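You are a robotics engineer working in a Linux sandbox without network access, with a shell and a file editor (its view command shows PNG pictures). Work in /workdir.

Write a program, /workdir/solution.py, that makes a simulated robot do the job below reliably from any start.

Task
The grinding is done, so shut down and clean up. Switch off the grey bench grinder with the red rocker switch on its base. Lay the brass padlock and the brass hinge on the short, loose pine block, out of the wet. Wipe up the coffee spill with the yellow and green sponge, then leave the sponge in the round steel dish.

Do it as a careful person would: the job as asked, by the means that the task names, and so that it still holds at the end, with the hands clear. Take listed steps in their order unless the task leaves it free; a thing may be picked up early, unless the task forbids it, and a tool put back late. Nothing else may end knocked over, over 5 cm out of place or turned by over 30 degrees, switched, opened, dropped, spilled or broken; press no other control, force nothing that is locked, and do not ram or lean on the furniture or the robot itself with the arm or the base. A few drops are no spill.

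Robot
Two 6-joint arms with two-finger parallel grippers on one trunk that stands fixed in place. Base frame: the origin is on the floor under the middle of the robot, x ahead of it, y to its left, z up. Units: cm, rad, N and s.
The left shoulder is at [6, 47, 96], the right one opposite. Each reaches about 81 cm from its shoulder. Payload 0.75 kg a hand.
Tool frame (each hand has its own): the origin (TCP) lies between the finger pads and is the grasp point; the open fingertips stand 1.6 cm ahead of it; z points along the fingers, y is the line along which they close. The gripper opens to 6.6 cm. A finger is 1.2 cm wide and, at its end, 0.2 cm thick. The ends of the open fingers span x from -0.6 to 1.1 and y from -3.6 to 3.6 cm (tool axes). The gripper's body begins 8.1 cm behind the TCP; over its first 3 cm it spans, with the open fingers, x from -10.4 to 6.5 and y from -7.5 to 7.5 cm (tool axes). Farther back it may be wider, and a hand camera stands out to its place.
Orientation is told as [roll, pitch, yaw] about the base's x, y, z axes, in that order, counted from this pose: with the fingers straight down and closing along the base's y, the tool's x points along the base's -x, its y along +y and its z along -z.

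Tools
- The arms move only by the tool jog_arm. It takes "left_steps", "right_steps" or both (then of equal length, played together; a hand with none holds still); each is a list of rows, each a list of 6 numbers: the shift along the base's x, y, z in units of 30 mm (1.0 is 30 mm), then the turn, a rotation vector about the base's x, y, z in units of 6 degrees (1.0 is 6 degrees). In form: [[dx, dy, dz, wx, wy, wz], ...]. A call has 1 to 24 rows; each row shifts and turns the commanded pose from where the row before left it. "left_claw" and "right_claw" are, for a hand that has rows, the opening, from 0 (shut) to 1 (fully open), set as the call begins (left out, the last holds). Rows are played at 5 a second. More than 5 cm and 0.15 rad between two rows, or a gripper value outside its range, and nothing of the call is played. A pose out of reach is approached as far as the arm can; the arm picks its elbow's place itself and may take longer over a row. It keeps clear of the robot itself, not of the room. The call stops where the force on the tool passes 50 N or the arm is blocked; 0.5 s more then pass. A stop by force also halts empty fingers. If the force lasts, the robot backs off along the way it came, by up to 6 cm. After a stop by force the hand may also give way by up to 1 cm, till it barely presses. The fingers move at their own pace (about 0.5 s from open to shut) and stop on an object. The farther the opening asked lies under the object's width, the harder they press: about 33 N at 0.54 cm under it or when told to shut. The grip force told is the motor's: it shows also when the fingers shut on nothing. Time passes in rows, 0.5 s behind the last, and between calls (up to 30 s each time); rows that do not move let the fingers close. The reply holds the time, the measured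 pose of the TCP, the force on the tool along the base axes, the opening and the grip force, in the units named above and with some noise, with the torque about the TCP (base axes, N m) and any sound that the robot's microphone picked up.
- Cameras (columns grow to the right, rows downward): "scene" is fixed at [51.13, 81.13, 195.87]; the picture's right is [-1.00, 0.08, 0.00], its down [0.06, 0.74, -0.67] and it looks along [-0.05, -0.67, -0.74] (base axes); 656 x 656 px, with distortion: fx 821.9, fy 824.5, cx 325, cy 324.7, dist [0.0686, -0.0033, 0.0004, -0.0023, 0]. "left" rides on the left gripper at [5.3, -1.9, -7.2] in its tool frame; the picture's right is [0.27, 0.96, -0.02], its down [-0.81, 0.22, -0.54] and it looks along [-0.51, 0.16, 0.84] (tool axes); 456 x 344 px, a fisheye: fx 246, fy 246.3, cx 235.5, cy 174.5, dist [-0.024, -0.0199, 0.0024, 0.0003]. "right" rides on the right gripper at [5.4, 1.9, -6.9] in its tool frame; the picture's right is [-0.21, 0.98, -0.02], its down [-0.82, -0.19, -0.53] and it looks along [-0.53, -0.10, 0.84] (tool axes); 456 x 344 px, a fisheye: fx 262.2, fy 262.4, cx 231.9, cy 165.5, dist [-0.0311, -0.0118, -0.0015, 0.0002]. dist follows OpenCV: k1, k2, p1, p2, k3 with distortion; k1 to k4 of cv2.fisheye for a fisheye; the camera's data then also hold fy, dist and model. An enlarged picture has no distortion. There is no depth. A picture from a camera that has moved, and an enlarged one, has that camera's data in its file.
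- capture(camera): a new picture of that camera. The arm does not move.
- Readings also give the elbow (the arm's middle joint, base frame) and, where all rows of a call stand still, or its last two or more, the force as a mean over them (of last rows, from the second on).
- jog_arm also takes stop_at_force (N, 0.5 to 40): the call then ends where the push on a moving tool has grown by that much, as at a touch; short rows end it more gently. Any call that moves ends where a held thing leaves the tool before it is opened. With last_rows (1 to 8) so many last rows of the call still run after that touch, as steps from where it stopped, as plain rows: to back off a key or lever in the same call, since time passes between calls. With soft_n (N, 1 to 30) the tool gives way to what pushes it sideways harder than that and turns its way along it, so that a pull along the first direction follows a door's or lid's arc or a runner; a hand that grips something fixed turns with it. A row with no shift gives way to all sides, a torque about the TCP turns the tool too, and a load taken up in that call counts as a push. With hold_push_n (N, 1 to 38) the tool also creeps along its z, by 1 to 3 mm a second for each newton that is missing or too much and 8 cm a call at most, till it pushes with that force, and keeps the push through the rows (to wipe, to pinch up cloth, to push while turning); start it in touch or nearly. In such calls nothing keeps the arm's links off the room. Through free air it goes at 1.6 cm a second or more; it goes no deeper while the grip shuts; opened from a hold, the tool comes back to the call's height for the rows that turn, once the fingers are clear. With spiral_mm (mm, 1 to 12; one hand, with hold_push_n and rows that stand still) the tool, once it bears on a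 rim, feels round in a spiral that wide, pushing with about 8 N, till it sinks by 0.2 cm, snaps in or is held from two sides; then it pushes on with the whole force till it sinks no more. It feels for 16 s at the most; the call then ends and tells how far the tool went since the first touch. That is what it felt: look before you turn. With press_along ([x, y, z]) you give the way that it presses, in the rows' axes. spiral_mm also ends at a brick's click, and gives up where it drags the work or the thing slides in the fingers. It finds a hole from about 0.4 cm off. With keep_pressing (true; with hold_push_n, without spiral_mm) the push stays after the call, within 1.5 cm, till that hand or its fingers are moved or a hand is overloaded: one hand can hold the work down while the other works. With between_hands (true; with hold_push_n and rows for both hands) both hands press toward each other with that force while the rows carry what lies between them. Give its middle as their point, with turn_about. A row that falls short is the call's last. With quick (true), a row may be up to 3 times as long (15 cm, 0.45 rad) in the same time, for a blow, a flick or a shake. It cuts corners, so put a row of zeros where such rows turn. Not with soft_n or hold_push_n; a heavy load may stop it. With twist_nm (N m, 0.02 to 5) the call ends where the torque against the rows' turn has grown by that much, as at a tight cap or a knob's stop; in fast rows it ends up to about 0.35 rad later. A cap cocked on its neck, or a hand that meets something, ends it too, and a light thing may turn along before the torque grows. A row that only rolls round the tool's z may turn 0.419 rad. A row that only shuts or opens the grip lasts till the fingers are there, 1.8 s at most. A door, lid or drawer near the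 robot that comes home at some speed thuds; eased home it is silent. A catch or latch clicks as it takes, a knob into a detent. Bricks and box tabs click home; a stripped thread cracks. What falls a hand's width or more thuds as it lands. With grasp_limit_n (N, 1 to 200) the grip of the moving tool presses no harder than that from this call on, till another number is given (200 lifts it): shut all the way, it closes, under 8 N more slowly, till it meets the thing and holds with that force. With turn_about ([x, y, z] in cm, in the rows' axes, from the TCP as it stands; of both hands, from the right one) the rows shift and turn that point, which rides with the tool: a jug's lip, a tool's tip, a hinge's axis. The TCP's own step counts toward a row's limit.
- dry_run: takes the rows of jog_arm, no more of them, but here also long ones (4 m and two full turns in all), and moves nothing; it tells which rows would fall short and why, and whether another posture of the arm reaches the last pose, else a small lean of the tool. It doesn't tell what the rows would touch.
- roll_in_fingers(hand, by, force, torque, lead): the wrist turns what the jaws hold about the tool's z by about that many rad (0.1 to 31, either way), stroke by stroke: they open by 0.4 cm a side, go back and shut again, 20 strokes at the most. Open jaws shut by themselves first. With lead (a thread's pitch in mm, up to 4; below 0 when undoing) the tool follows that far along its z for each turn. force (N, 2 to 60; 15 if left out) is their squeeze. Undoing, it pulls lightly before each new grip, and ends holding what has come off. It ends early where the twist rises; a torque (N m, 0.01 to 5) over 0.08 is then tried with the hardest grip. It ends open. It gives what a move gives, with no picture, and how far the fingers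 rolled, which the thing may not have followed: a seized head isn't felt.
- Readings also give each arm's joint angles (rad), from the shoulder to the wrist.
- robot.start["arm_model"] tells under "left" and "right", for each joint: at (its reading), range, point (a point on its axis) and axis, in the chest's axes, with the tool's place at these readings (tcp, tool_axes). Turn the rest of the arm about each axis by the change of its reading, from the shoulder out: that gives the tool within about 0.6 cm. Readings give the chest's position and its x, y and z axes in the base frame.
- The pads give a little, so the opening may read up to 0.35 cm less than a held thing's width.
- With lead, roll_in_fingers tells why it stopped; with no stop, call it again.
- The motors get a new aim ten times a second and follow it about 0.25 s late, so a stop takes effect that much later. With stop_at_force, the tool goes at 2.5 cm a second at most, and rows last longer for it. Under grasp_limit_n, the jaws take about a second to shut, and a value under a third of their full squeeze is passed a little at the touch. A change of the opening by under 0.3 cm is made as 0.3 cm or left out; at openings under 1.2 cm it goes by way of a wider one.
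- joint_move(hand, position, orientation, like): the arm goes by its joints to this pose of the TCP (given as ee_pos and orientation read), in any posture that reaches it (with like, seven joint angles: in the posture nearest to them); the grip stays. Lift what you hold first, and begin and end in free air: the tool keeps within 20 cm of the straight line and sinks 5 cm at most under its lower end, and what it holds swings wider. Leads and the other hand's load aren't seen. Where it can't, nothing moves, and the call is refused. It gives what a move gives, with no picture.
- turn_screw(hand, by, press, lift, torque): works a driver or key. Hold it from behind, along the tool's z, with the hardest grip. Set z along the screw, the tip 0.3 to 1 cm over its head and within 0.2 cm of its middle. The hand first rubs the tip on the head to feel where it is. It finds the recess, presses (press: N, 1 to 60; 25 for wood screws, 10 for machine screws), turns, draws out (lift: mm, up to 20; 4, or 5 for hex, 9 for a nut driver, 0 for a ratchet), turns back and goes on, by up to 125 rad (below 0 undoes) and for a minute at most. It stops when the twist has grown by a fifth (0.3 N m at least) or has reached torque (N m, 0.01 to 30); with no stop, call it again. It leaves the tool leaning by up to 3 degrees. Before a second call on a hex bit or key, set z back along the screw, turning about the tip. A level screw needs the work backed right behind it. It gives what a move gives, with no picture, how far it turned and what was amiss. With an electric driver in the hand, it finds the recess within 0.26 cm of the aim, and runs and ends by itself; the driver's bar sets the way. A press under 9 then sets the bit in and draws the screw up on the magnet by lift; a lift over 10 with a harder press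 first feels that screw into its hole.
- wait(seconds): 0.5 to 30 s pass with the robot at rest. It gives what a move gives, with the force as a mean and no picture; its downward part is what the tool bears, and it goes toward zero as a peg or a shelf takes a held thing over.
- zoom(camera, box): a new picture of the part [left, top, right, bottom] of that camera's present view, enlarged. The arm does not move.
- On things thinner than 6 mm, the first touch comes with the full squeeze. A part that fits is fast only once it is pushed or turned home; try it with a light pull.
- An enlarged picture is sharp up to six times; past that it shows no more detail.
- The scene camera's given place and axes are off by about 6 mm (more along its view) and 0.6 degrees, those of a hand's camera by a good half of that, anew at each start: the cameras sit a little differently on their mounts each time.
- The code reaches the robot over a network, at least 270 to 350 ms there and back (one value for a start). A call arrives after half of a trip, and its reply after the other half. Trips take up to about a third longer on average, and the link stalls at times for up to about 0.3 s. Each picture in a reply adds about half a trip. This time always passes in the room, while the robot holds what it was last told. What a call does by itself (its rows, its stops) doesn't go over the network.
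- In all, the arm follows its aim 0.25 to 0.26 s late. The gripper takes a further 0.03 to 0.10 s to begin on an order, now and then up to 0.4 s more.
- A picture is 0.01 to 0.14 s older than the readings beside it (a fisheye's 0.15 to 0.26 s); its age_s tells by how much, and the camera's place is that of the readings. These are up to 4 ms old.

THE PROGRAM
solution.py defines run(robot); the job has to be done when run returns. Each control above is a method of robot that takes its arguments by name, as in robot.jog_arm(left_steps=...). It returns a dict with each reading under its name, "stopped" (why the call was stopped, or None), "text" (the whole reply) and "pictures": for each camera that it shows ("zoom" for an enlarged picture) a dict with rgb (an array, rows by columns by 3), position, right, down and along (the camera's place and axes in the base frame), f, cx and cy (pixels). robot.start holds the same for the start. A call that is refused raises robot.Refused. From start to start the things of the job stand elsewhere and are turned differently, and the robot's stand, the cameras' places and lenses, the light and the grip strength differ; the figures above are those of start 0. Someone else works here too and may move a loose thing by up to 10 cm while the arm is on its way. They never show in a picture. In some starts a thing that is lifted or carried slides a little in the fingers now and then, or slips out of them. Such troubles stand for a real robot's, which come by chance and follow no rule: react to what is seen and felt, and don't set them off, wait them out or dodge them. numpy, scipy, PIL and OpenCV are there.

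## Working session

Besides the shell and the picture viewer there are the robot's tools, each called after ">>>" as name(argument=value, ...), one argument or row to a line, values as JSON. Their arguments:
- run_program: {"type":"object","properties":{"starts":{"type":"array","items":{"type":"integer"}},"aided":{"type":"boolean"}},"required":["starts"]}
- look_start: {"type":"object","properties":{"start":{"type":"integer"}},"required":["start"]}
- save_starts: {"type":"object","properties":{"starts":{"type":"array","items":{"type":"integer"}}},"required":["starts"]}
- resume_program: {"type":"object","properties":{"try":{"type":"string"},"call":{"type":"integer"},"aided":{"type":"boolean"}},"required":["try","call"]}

Start 0 reads:
time_s: 0.0
left_ee_pos: [32.5, 14.15, 104.12]
left_orientation: [0.012, 0.009, 0.0]
left_contact_force: [-0.3, -0.5, -0.2]
left_torque: [-0.02, 0.0, 0.04]
left_finger_gap: 6.6
left_finger_force: 0.1
left_joint angles: [0.892, 0.225, 0.0, 1.339, 0.0, 1.592, 0.89]
left_elbow: [13.9, 37.3, 123.9]
right_ee_pos: [30.41, -73.99, 103.07]
right_orientation: [0.028, 0.026, -0.001]
right_contact_force: [0.0, -0.6, 0.2]
right_torque: [0.04, 0.0, -0.02]
right_finger_gap: 6.6
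right_finger_force: 0.0
right_joint angles: [-0.836, 0.044, 0.0, 1.616, -0.002, 1.52, -0.834]
right_elbow: [10.9, -52.39, 125.7]
chest position: [-0.01, 0.0, 95.98]
chest axes: [[1.0, 0.0, 0.0], [0.0, 1.0, 0.0], [0.0, 0.0, 1.0]]
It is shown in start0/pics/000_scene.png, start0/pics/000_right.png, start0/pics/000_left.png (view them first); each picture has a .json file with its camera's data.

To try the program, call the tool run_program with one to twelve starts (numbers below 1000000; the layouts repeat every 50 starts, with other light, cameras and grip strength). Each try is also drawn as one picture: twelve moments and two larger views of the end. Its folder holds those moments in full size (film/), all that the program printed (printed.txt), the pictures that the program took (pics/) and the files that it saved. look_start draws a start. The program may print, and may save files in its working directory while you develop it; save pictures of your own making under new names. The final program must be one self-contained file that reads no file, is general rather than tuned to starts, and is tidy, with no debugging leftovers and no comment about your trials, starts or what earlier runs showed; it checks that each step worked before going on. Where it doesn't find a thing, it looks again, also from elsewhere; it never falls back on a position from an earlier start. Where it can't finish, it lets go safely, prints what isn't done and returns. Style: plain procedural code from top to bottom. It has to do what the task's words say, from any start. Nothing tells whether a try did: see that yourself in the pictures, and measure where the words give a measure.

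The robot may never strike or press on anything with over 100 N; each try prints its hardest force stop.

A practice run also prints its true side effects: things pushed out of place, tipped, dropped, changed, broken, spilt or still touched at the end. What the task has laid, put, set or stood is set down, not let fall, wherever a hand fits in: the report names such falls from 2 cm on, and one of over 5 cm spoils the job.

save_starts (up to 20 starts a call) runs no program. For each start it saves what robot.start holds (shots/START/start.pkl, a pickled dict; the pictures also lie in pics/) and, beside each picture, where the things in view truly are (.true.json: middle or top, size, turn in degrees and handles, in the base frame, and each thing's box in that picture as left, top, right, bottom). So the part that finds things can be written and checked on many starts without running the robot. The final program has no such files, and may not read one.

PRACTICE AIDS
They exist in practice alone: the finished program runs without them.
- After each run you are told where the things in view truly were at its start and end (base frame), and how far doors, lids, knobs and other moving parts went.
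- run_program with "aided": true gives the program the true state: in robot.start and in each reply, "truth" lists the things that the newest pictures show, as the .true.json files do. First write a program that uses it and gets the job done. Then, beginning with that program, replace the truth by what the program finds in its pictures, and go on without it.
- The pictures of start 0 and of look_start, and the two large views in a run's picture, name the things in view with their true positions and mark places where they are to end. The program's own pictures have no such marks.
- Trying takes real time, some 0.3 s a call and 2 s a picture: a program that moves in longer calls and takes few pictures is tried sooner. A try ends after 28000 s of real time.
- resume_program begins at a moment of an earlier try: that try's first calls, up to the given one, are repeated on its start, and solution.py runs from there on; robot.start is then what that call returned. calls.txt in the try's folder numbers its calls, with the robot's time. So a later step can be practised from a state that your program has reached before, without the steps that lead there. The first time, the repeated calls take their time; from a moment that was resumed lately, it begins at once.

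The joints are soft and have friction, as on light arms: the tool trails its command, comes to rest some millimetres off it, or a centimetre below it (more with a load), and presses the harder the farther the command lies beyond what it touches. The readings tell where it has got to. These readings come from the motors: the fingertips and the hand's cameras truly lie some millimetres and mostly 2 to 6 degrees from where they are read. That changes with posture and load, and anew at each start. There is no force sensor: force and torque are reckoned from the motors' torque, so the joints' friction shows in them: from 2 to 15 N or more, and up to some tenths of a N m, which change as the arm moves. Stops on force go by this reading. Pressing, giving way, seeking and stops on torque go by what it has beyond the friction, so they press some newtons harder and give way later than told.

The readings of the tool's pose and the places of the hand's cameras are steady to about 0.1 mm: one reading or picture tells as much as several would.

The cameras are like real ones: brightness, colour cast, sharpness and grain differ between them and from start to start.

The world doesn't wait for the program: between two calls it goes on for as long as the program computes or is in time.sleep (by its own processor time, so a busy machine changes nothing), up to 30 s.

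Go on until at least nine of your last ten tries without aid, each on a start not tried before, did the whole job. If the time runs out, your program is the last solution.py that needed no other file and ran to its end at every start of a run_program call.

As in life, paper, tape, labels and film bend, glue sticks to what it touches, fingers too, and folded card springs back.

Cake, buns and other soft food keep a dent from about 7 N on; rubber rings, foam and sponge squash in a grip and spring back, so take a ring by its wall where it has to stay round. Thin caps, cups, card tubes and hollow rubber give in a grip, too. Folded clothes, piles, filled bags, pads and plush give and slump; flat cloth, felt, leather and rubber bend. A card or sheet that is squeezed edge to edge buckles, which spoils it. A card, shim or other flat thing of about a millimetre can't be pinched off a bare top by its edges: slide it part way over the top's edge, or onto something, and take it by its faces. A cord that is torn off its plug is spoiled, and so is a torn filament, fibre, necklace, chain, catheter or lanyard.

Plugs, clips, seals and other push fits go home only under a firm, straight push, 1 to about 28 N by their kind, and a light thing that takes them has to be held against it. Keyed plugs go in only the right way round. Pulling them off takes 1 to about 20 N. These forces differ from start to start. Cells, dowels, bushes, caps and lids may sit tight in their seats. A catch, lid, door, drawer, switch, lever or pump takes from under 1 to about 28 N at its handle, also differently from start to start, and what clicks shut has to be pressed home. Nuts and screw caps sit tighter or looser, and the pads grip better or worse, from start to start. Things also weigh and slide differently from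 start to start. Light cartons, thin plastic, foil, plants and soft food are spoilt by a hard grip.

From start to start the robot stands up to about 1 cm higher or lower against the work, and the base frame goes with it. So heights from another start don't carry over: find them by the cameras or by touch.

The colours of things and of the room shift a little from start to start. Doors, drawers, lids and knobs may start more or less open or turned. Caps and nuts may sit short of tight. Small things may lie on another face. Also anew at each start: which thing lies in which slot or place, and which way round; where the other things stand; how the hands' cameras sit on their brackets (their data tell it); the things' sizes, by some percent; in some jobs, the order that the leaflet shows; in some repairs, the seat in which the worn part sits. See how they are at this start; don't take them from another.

```bash
cd /workdir; ls -laR . | head -50; cat start0/pics/*.json; nproc; free -g; python3 -c "import cv2, scipy, numpy; print(cv2.__version__, scipy.__version__, numpy.__version__)"; python3 --version; pip list 2>/dev/null
```

```text
.:
total 16
drwxr-xr-x  4 agent agent 4096 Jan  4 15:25 .
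drwxr-xr-x 22 root  root  4096 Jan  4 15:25 ..
drwxr-xr-x  2 agent agent 4096 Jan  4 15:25 pics
drwxr-xr-x  3 agent agent 4096 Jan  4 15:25 start0

./pics:
total 8
drwxr-xr-x 2 agent agent 4096 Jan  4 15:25 .
drwxr-xr-x 4 agent agent 4096 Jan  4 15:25 ..

./start0:
total 12
drwxr-xr-x 3 agent agent 4096 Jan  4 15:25 .
drwxr-xr-x 4 agent agent 4096 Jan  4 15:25 ..
drwxr-xr-x 2 agent agent 4096 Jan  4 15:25 pics

./start0/pics:
total 1064
drwxr-xr-x 2 agent agent   4096 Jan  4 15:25 .
drwxr-xr-x 3 agent agent   4096 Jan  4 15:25 ..
-rw-r--r-- 1 agent agent    272 Jan  1  1970 000_left.json
-rw-r--r-- 1 agent agent 218967 Jan  1  1970 000_left.png
-rw-r--r-- 1 agent agent    274 Jan  1  1970 000_right.json
-rw-r--r-- 1 agent agent 225238 Jan  1  1970 000_right.png
-rw-r--r-- 1 agent agent    274 Jan  1  1970 000_scene.json
-rw-r--r-- 1 agent agent 622468 Jan  1  1970 000_scene.png
{"position": [27.17, 12.22, 111.29], "right": [-0.2741, 0.9613, 0.0303], "down": [0.8189, 0.2168, 0.5314], "along": [0.5042, 0.1705, -0.8466], "f": 246.0, "cx": 235.5, "cy": 174.5, "fy": 246.3, "dist": [-0.024, -0.0199, 0.0024, 0.0003], "model": "fisheye", "age_s": 0.166}{"position": [25.12, -72.37, 110.26], "right": [0.2111, 0.9767, 0.0385], "down": [0.8375, -0.2011, 0.508], "along": [0.5038, -0.075, -0.8606], "f": 262.2, "cx": 231.9, "cy": 165.5, "fy": 262.4, "dist": [-0.0311, -0.0118, -0.0015, 0.0002], "model": "fisheye", "age_s": 0.202}{"position": [51.13, 81.13, 195.87], "right": [-0.9972, 0.0753, 0.0], "down": [0.056, 0.7414, -0.6687], "along": [-0.0504, -0.6668, -0.7435], "f": 821.9, "cx": 325.0, "cy": 324.7, "fy": 824.5, "dist": [0.0686, -0.0033, 0.0004, -0.0023, 0], "model": "radial", "age_s": 0.056}2
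               total        used        free      shared  buff/cache   available
Mem:               3           0           3           0           0           3
Swap:              0           0           0
4.12.0 1.16.1 2.3.5
Python 3.13.15
```

View /workdir/start0/pics/000_scene.png

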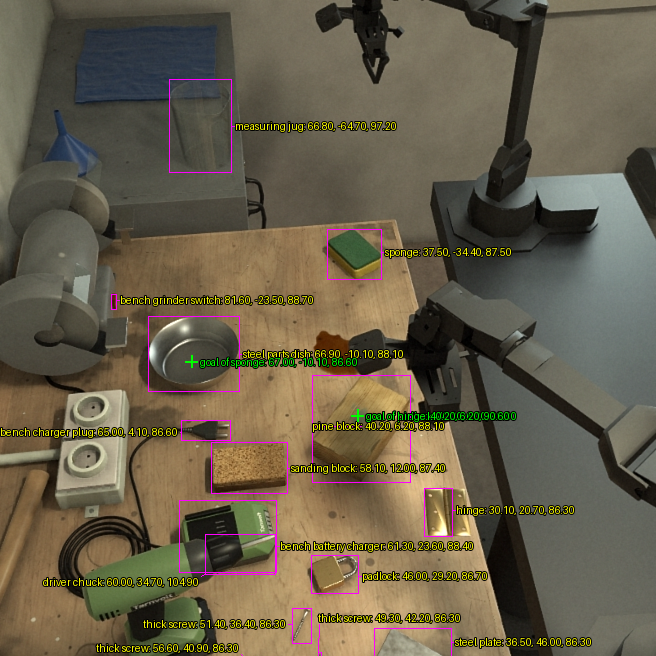

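View /workdir/start0/pics/000_right.png

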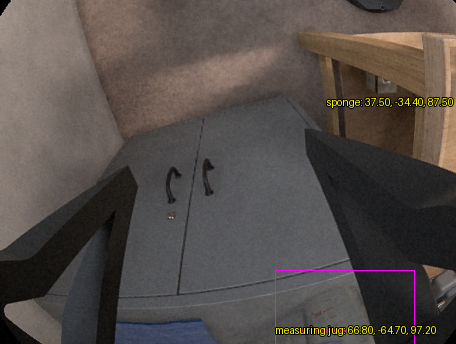

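View /workdir/start0/pics/000_left.png

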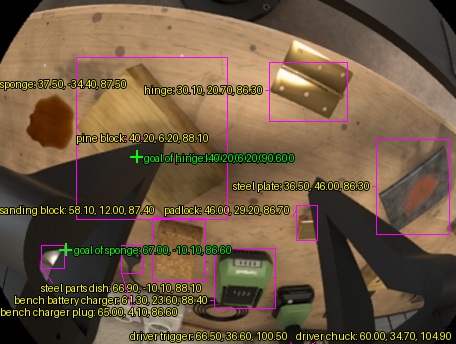

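>>> save_starts(
  starts=[0,1,2,3,4,5,6,7,8,9,10,11,12,13,14,15,16,17,18,19],
)

```text
shots/0: start.pkl, pics/000_scene.true.json, pics/000_right.true.json, pics/000_left.true.json
shots/1: start.pkl, pics/000_scene.true.json, pics/000_right.true.json, pics/000_left.true.json
shots/2: start.pkl, pics/000_scene.true.json, pics/000_right.true.json, pics/000_left.true.json
shots/3: start.pkl, pics/000_scene.true.json, pics/000_right.true.json, pics/000_left.true.json
shots/4: start.pkl, pics/000_scene.true.json, pics/000_right.true.json, pics/000_left.true.json
shots/5: start.pkl, pics/000_scene.true.json, pics/000_right.true.json, pics/000_left.true.json
shots/6: start.pkl, pics/000_scene.true.json, pics/000_right.true.json, pics/000_left.true.json
shots/7: start.pkl, pics/000_scene.true.json, pics/000_right.true.json, pics/000_left.true.json
shots/8: start.pkl, pics/000_scene.true.json, pics/000_right.true.json, pics/000_left.true.json
shots/9: start.pkl, pics/000_scene.true.json, pics/000_right.true.json, pics/000_left.true.json
shots/10: start.pkl, pics/000_scene.true.json, pics/000_right.true.json, pics/000_left.true.json
shots/11: start.pkl, pics/000_scene.true.json, pics/000_right.true.json, pics/000_left.true.json
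shots/12: start.pkl, pics/000_scene.true.json, pics/000_right.true.json, pics/000_left.true.json
shots/13: start.pkl, pics/000_scene.true.json, pics/000_right.true.json, pics/000_left.true.json
shots/14: start.pkl, pics/000_scene.true.json, pics/000_right.true.json, pics/000_left.true.json
shots/15: start.pkl, pics/000_scene.true.json, pics/000_right.true.json, pics/000_left.true.json
shots/16: start.pkl, pics/000_scene.true.json, pics/000_right.true.json, pics/000_left.true.json
shots/17: start.pkl, pics/000_scene.true.json, pics/000_right.true.json, pics/000_left.true.json
shots/18: start.pkl, pics/000_scene.true.json, pics/000_right.true.json, pics/000_left.true.json
shots/19: start.pkl, pics/000_scene.true.json, pics/000_right.true.json, pics/000_left.true.json
```

```bash
cd /workdir; ls -R shots/0 pics | head -40; cat shots/0/pics/*scene*.true.json
```

```text
pics:

shots/0:
pics
start.pkl

shots/0/pics:
000_left.json
000_left.png
000_left.true.json
000_right.json
000_right.png
000_right.true.json
000_scene.json
000_scene.png
000_scene.true.json
{"time_s": 0.0, "things": [{"name": "bench grinder switch", "centre": [81.6, -23.5, 88.7], "handles": [[81.6, -23.5, 87.8]], "moves": "turns", "axis": [0.04, -1.0, 0.0], "pivot": [81.8, -23.5, 88.7], "now": 7.0, "shut_open": [-7.0, 7.0], "box": [111, 294, 116, 309]}, {"name": "padlock", "centre": [46.0, 29.2, 86.7], "size": [4.1, 6.4, 1.5], "yaw": 108.0, "tilt": 0, "foot_top_z": [85.9, 87.5], "box": [311, 555, 358, 593]}, {"name": "pine block", "centre": [40.2, 6.2, 88.1], "size": [15.0, 9.0, 4.4], "yaw": 54.0, "tilt": 0, "foot_top_z": [85.9, 90.3], "box": [312, 375, 410, 482]}, {"name": "hinge", "centre": [30.1, 20.7, 86.3], "size": [3.5, 7.6, 0.7], "yaw": -4.0, "tilt": 0, "foot_top_z": [85.9, 86.6], "box": [424, 488, 452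, 536]}, {"name": "sponge", "centre": [37.5, -34.4, 87.5], "corners": [[42.4, -36.7, 87.6], [37.7, -29.0, 88.8], [32.6, -32.1, 86.2], [37.3, -39.8, 86.2]], "top_z": 89.1, "box": [327, 229, 381, 279]}, {"name": "steel parts dish", "centre": [66.9, -10.1, 88.1], "size": [15.0, 14.6, 4.4], "yaw": -73.0, "tilt": 0, "foot_top_z": [85.9, 90.4], "box": [148, 316, 239, 391]}, {"name": "sanding block", "centre": [58.1, 12.0, 87.4], "size": [11.0, 6.2, 3.0], "yaw": 3.0, "tilt": 0, "foot_top_z": [85.9, 88.9], "box": [211, 442, 287, 493]}, {"name": "thick screw", "centre": [51.4, 36.4, 86.3], "size": [4.7, 0.9, 0.9], "yaw": 61.0, "tilt": 3, "foot_top_z": [85.7, 86.9], "box": [292, 608, 311, 643]}, {"name": "bench battery charger", "centre": [61.3, 23.6, 88.4], "size": [8.6, 13.1, 5.0], "yaw": -79.0, "tilt": 0, "foot_top_z": [85.9, 90.9], "box": [179, 500, 276, 572]}, {"name": "driver chuck", "centre": [60.0, 34.7, 104.9], "moves": "turns", "axis": [-0.96, -0.28, 0.0], "pivot": [60.6, 34.8, 104.9], "now": 0.0, "shut_open": [0.0, 360.0], "box": [205, 534, 275, 574]}, {"name": "steel plate", "centre": [36.5, 46.0, 86.3], "size": [14.0, 11.0, 0.8], "yaw": -34.0, "tilt": 0, "foot_top_z": [85.9, 86.7], "box": [374, 628, 451, 662]}, {"name": "measuring jug", "centre": [66.8, -64.7, 97.2], "size": [17.3, 12.0, 14.5], "yaw": -57.0, "tilt": 0, "foot_top_z": [89.9, 104.4], "handles": [[71.2, -71.4, 97.9]], "box": [169, 79, 231, 172]}, {"name": "bench charger plug", "centre": [65.0, 4.1, 86.6], "size": [3.5, 1.4, 7.5], "yaw": -95.0, "tilt": 90, "foot_top_z": [85.9, 87.3], "box": [181, 420, 230, 440]}, {"name": "thick screw", "centre": [49.3, 42.2, 86.3], "size": [4.7, 0.9, 0.9], "yaw": -99.0, "tilt": 3, "foot_top_z": [85.7, 86.9], "box": [318, 652, 321, 661]}, {"name": "thick screw", "centre":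 [56.6, 40.9, 86.3], "size": [4.7, 0.9, 0.9], "yaw": -24.0, "tilt": 3, "foot_top_z": [85.7, 86.9], "box": [245, 657, 260, 662]}, {"name": "driver trigger", "centre": [66.5, 36.6, 100.5], "moves": "slides", "axis": [0.96, 0.28, 0.0], "now": -0.0, "shut_open": [0.0, 0.7]}]}
```

>>> save_starts(
  starts=[20,21,22,23,24,25,26,27,28,29,30,31,32,33,34,35,36,37,38,39],
)

```text
shots/20: start.pkl, pics/000_scene.true.json, pics/000_right.true.json, pics/000_left.true.json
shots/21: start.pkl, pics/000_scene.true.json, pics/000_right.true.json, pics/000_left.true.json
shots/22: start.pkl, pics/000_scene.true.json, pics/000_right.true.json, pics/000_left.true.json
shots/23: start.pkl, pics/000_scene.true.json, pics/000_right.true.json, pics/000_left.true.json
shots/24: start.pkl, pics/000_scene.true.json, pics/000_right.true.json, pics/000_left.true.json
shots/25: start.pkl, pics/000_scene.true.json, pics/000_right.true.json, pics/000_left.true.json
shots/26: start.pkl, pics/000_scene.true.json, pics/000_right.true.json, pics/000_left.true.json
shots/27: start.pkl, pics/000_scene.true.json, pics/000_right.true.json, pics/000_left.true.json
shots/28: start.pkl, pics/000_scene.true.json, pics/000_right.true.json, pics/000_left.true.json
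shots/29: start.pkl, pics/000_scene.true.json, pics/000_right.true.json, pics/000_left.true.json
shots/30: start.pkl, pics/000_scene.true.json, pics/000_right.true.json, pics/000_left.true.json
shots/31: start.pkl, pics/000_scene.true.json, pics/000_right.true.json, pics/000_left.true.json
shots/32: start.pkl, pics/000_scene.true.json, pics/000_right.true.json, pics/000_left.true.json
shots/33: start.pkl, pics/000_scene.true.json, pics/000_right.true.json, pics/000_left.true.json
shots/34: start.pkl, pics/000_scene.true.json, pics/000_right.true.json, pics/000_left.true.json
shots/35: start.pkl, pics/000_scene.true.json, pics/000_right.true.json, pics/000_left.true.json
shots/36: start.pkl, pics/000_scene.true.json, pics/000_right.true.json, pics/000_left.true.json
shots/37: start.pkl, pics/000_scene.true.json, pics/000_right.true.json, pics/000_left.true.json
shots/38: start.pkl, pics/000_scene.true.json, pics/000_right.true.json, pics/000_left.true.json
shots/39: start.pkl, pics/000_scene.true.json, pics/000_right.true.json, pics/000_left.true.json
```

```bash
cd /workdir; mkdir -p dev; cat > dev/mont.py <<'E'
import sys, cv2, numpy as np
def mont(files, out, cols, scale=1.0):
    ims=[cv2.imread(f) if isinstance(f,str) else f for f in files]
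    h=max(i.shape[0] for i in ims); w=max(i.shape[1] for i in ims)
    rows=(len(ims)+cols-1)//cols
    M=np.zeros((rows*h,cols*w,3),np.uint8)
    for k,i in enumerate(ims):
        r,c=divmod(k,cols); M[r*h:r*h+i.shape[0],c*w:c*w+i.shape[1]]=i
    if scale!=1: M=cv2.resize(M,None,fx=scale,fy=scale,interpolation=cv2.INTER_AREA if scale<1 else cv2.INTER_CUBIC)
    cv2.imwrite(out,M)
if __name__=="__main__":
    mont(sys.argv[4:],sys.argv[1],int(sys.argv[2]),float(sys.argv[3]))
E
python3 dev/mont.py dev/m1.png 3 1 shots/{0,1,2,3,4,5}/pics/000_scene.png
python3 dev/mont.py dev/m2.png 3 1 shots/{6,7,8,9,10,11}/pics/000_scene.png
python3 - <<'E'
import pickle
s=pickle.load(open('shots/0/start.pkl','rb'))
for k,v in s.items():
    if k=='pictures':
        for c,p in v.items(): print(c,{a:(b if a!='rgb' else b.shape) for a,b in p.items()})
    else: print(repr(k),repr(v))
E
```

```text
'stopped' None
'text' 'time_s: 0.0\nleft_ee_pos: [32.5, 14.15, 104.12]\nleft_orientation: [0.012, 0.009, 0.0]\nleft_contact_force: [-0.3, -0.5, -0.2]\nleft_torque: [-0.02, 0.0, 0.04]\nleft_finger_gap: 6.6\nleft_finger_force: 0.1\nleft_joint angles: [0.892, 0.225, 0.0, 1.339, 0.0, 1.592, 0.89]\nleft_elbow: [13.9, 37.3, 123.9]\nright_ee_pos: [30.41, -73.99, 103.07]\nright_orientation: [0.028, 0.026, -0.001]\nright_contact_force: [0.0, -0.6, 0.2]\nright_torque: [0.04, 0.0, -0.02]\nright_finger_gap: 6.6\nright_finger_force: 0.0\nright_joint angles: [-0.836, 0.044, 0.0, 1.616, -0.002, 1.52, -0.834]\nright_elbow: [10.9, -52.39, 125.7]\nchest position: [-0.01, 0.0, 95.98]\nchest axes: [[1.0, 0.0, 0.0], [0.0, 1.0, 0.0], [0.0, 0.0, 1.0]]'
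'time_s' 0.0
'left_ee_pos' [32.5, 14.15, 104.12]
'left_orientation' [0.012, 0.009, 0.0]
'left_contact_force' [-0.3, -0.5, -0.2]
'left_torque' [-0.02, 0.0, 0.04]
'left_finger_gap' 6.6
'left_finger_force' 0.1
'left_joint angles' [0.892, 0.225, 0.0, 1.339, 0.0, 1.592, 0.89]
'left_elbow' [13.9, 37.3, 123.9]
'right_ee_pos' [30.41, -73.99, 103.07]
'right_orientation' [0.028, 0.026, -0.001]
'right_contact_force' [0.0, -0.6, 0.2]
'right_torque' [0.04, 0.0, -0.02]
'right_finger_gap' 6.6
'right_finger_force' 0.0
'right_joint angles' [-0.836, 0.044, 0.0, 1.616, -0.002, 1.52, -0.834]
'right_elbow' [10.9, -52.39, 125.7]
'chest position' [-0.01, 0.0, 95.98]
'chest axes' [[1.0, 0.0, 0.0], [0.0, 1.0, 0.0], [0.0, 0.0, 1.0]]
scene {'position': array([ 51.13,  81.13, 195.87]), 'right': array([-0.9972,  0.0753,  0.    ]), 'down': array([ 0.056 ,  0.7414, -0.6687]), 'along': array([-0.0504, -0.6668, -0.7435]), 'f': 821.9, 'cx': 325.0, 'cy': 324.7, 'fy': 824.5, 'dist': array([ 0.0686, -0.0033,  0.0004, -0.0023,  0.    ]), 'model': 'radial', 'age_s': 0.056, 'rgb': (656, 656, 3)}
right {'position': array([ 25.12, -72.37, 110.26]), 'right': array([0.2111, 0.9767, 0.0385]), 'down': array([ 0.8375, -0.2011,  0.508 ]), 'along': array([ 0.5038, -0.075 , -0.8606]), 'f': 262.2, 'cx': 231.9, 'cy': 165.5, 'fy': 262.4, 'dist': array([-0.0311, -0.0118, -0.0015,  0.0002]), 'model': 'fisheye', 'age_s': 0.202, 'rgb': (344, 456, 3)}
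left {'position': array([ 27.17,  12.22, 111.29]), 'right': array([-0.2741,  0.9613,  0.0303]), 'down': array([0.8189, 0.2168, 0.5314]), 'along': array([ 0.5042,  0.1705, -0.8466]), 'f': 246.0, 'cx': 235.5, 'cy': 174.5, 'fy': 246.3, 'dist': array([-0.024 , -0.0199,  0.0024,  0.0003]), 'model': 'fisheye', 'age_s': 0.166, 'rgb': (344, 456, 3)}
'arm_model' {'left': {'at': [0.89221, 0.2255, 0.0, 1.33884, -0.00052, 1.59209, 0.89064], 'range': [[-3.05433, 3.05433], [-1.81514, 1.22173], [0.0, 0.0], [0.03491, 3.10669], [-3.05433, 3.05433], [-1.8326, 2.19911], [-3.05433, 3.05433]], 'point': [[6.0, 47.0, -4.8], [6.0, 47.0, 0.0], [6.0, 47.0, 0.0], [13.85, 37.26, 27.91], [26.41, 21.69, 28.04], [32.68, 13.9, 28.1], [32.59, 14.03, 17.63]], 'axis': [[0.0, 0.0, -1.0], [0.7785, 0.6276, 0.0], [0.0, 0.0, 0.0], [0.7785, 0.6276, 0.0], [-0.6276, 0.7785, -0.0065], [0.7785, 0.6276, 0.0005], [0.009, -0.0119, 0.9999]], 'slides': [False, False, False, False, False, False, False], 'tcp': [32.51, 14.14, 8.13], 'tool_axes': [[-1.0, 0.0008, 0.0082], [0.0009, 0.9999, 0.0119], [-0.0082, 0.0119, -0.9999]]}, 'right': {'at': [-0.83566, 0.04381, 0.0, 1.61565, -0.00105, 1.52036, -0.83479], 'range': [[-3.05433, 3.05433], [-1.81514, 1.22173], [0.0, 0.0], [0.03491, 3.10669], [-3.05433, 3.05433], [-1.8326, 2.19911], [-3.05433, 3.05433]], 'point': [[6.0, -47.0, -4.81], [6.0, -47.0, 0.0], [6.0, -47.0, 0.0], [10.87, -52.39, 29.71], [24.23, -67.16, 27.94], [30.92, -74.55, 27.05], [30.64, -74.26, 16.59]], 'axis': [[0.0, 0.0, 1.0], [0.7417, 0.6707, 0.0], [0.0, 0.0, 0.0], [0.7417, 0.6707, 0.0], [0.6681, -0.7388, -0.0885], [0.7416, 0.6708, -0.0011], [-0.0264, 0.0275, -0.9993]], 'slides': [False, False, False, False, False, False, False], 'tcp': [30.4, -74.0, 7.09], 'tool_axes': [[-0.9997, 0.0011, 0.0256], [0.0018, 0.9996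, 0.0275], [-0.0256, 0.0275, -0.9993]]}}
```

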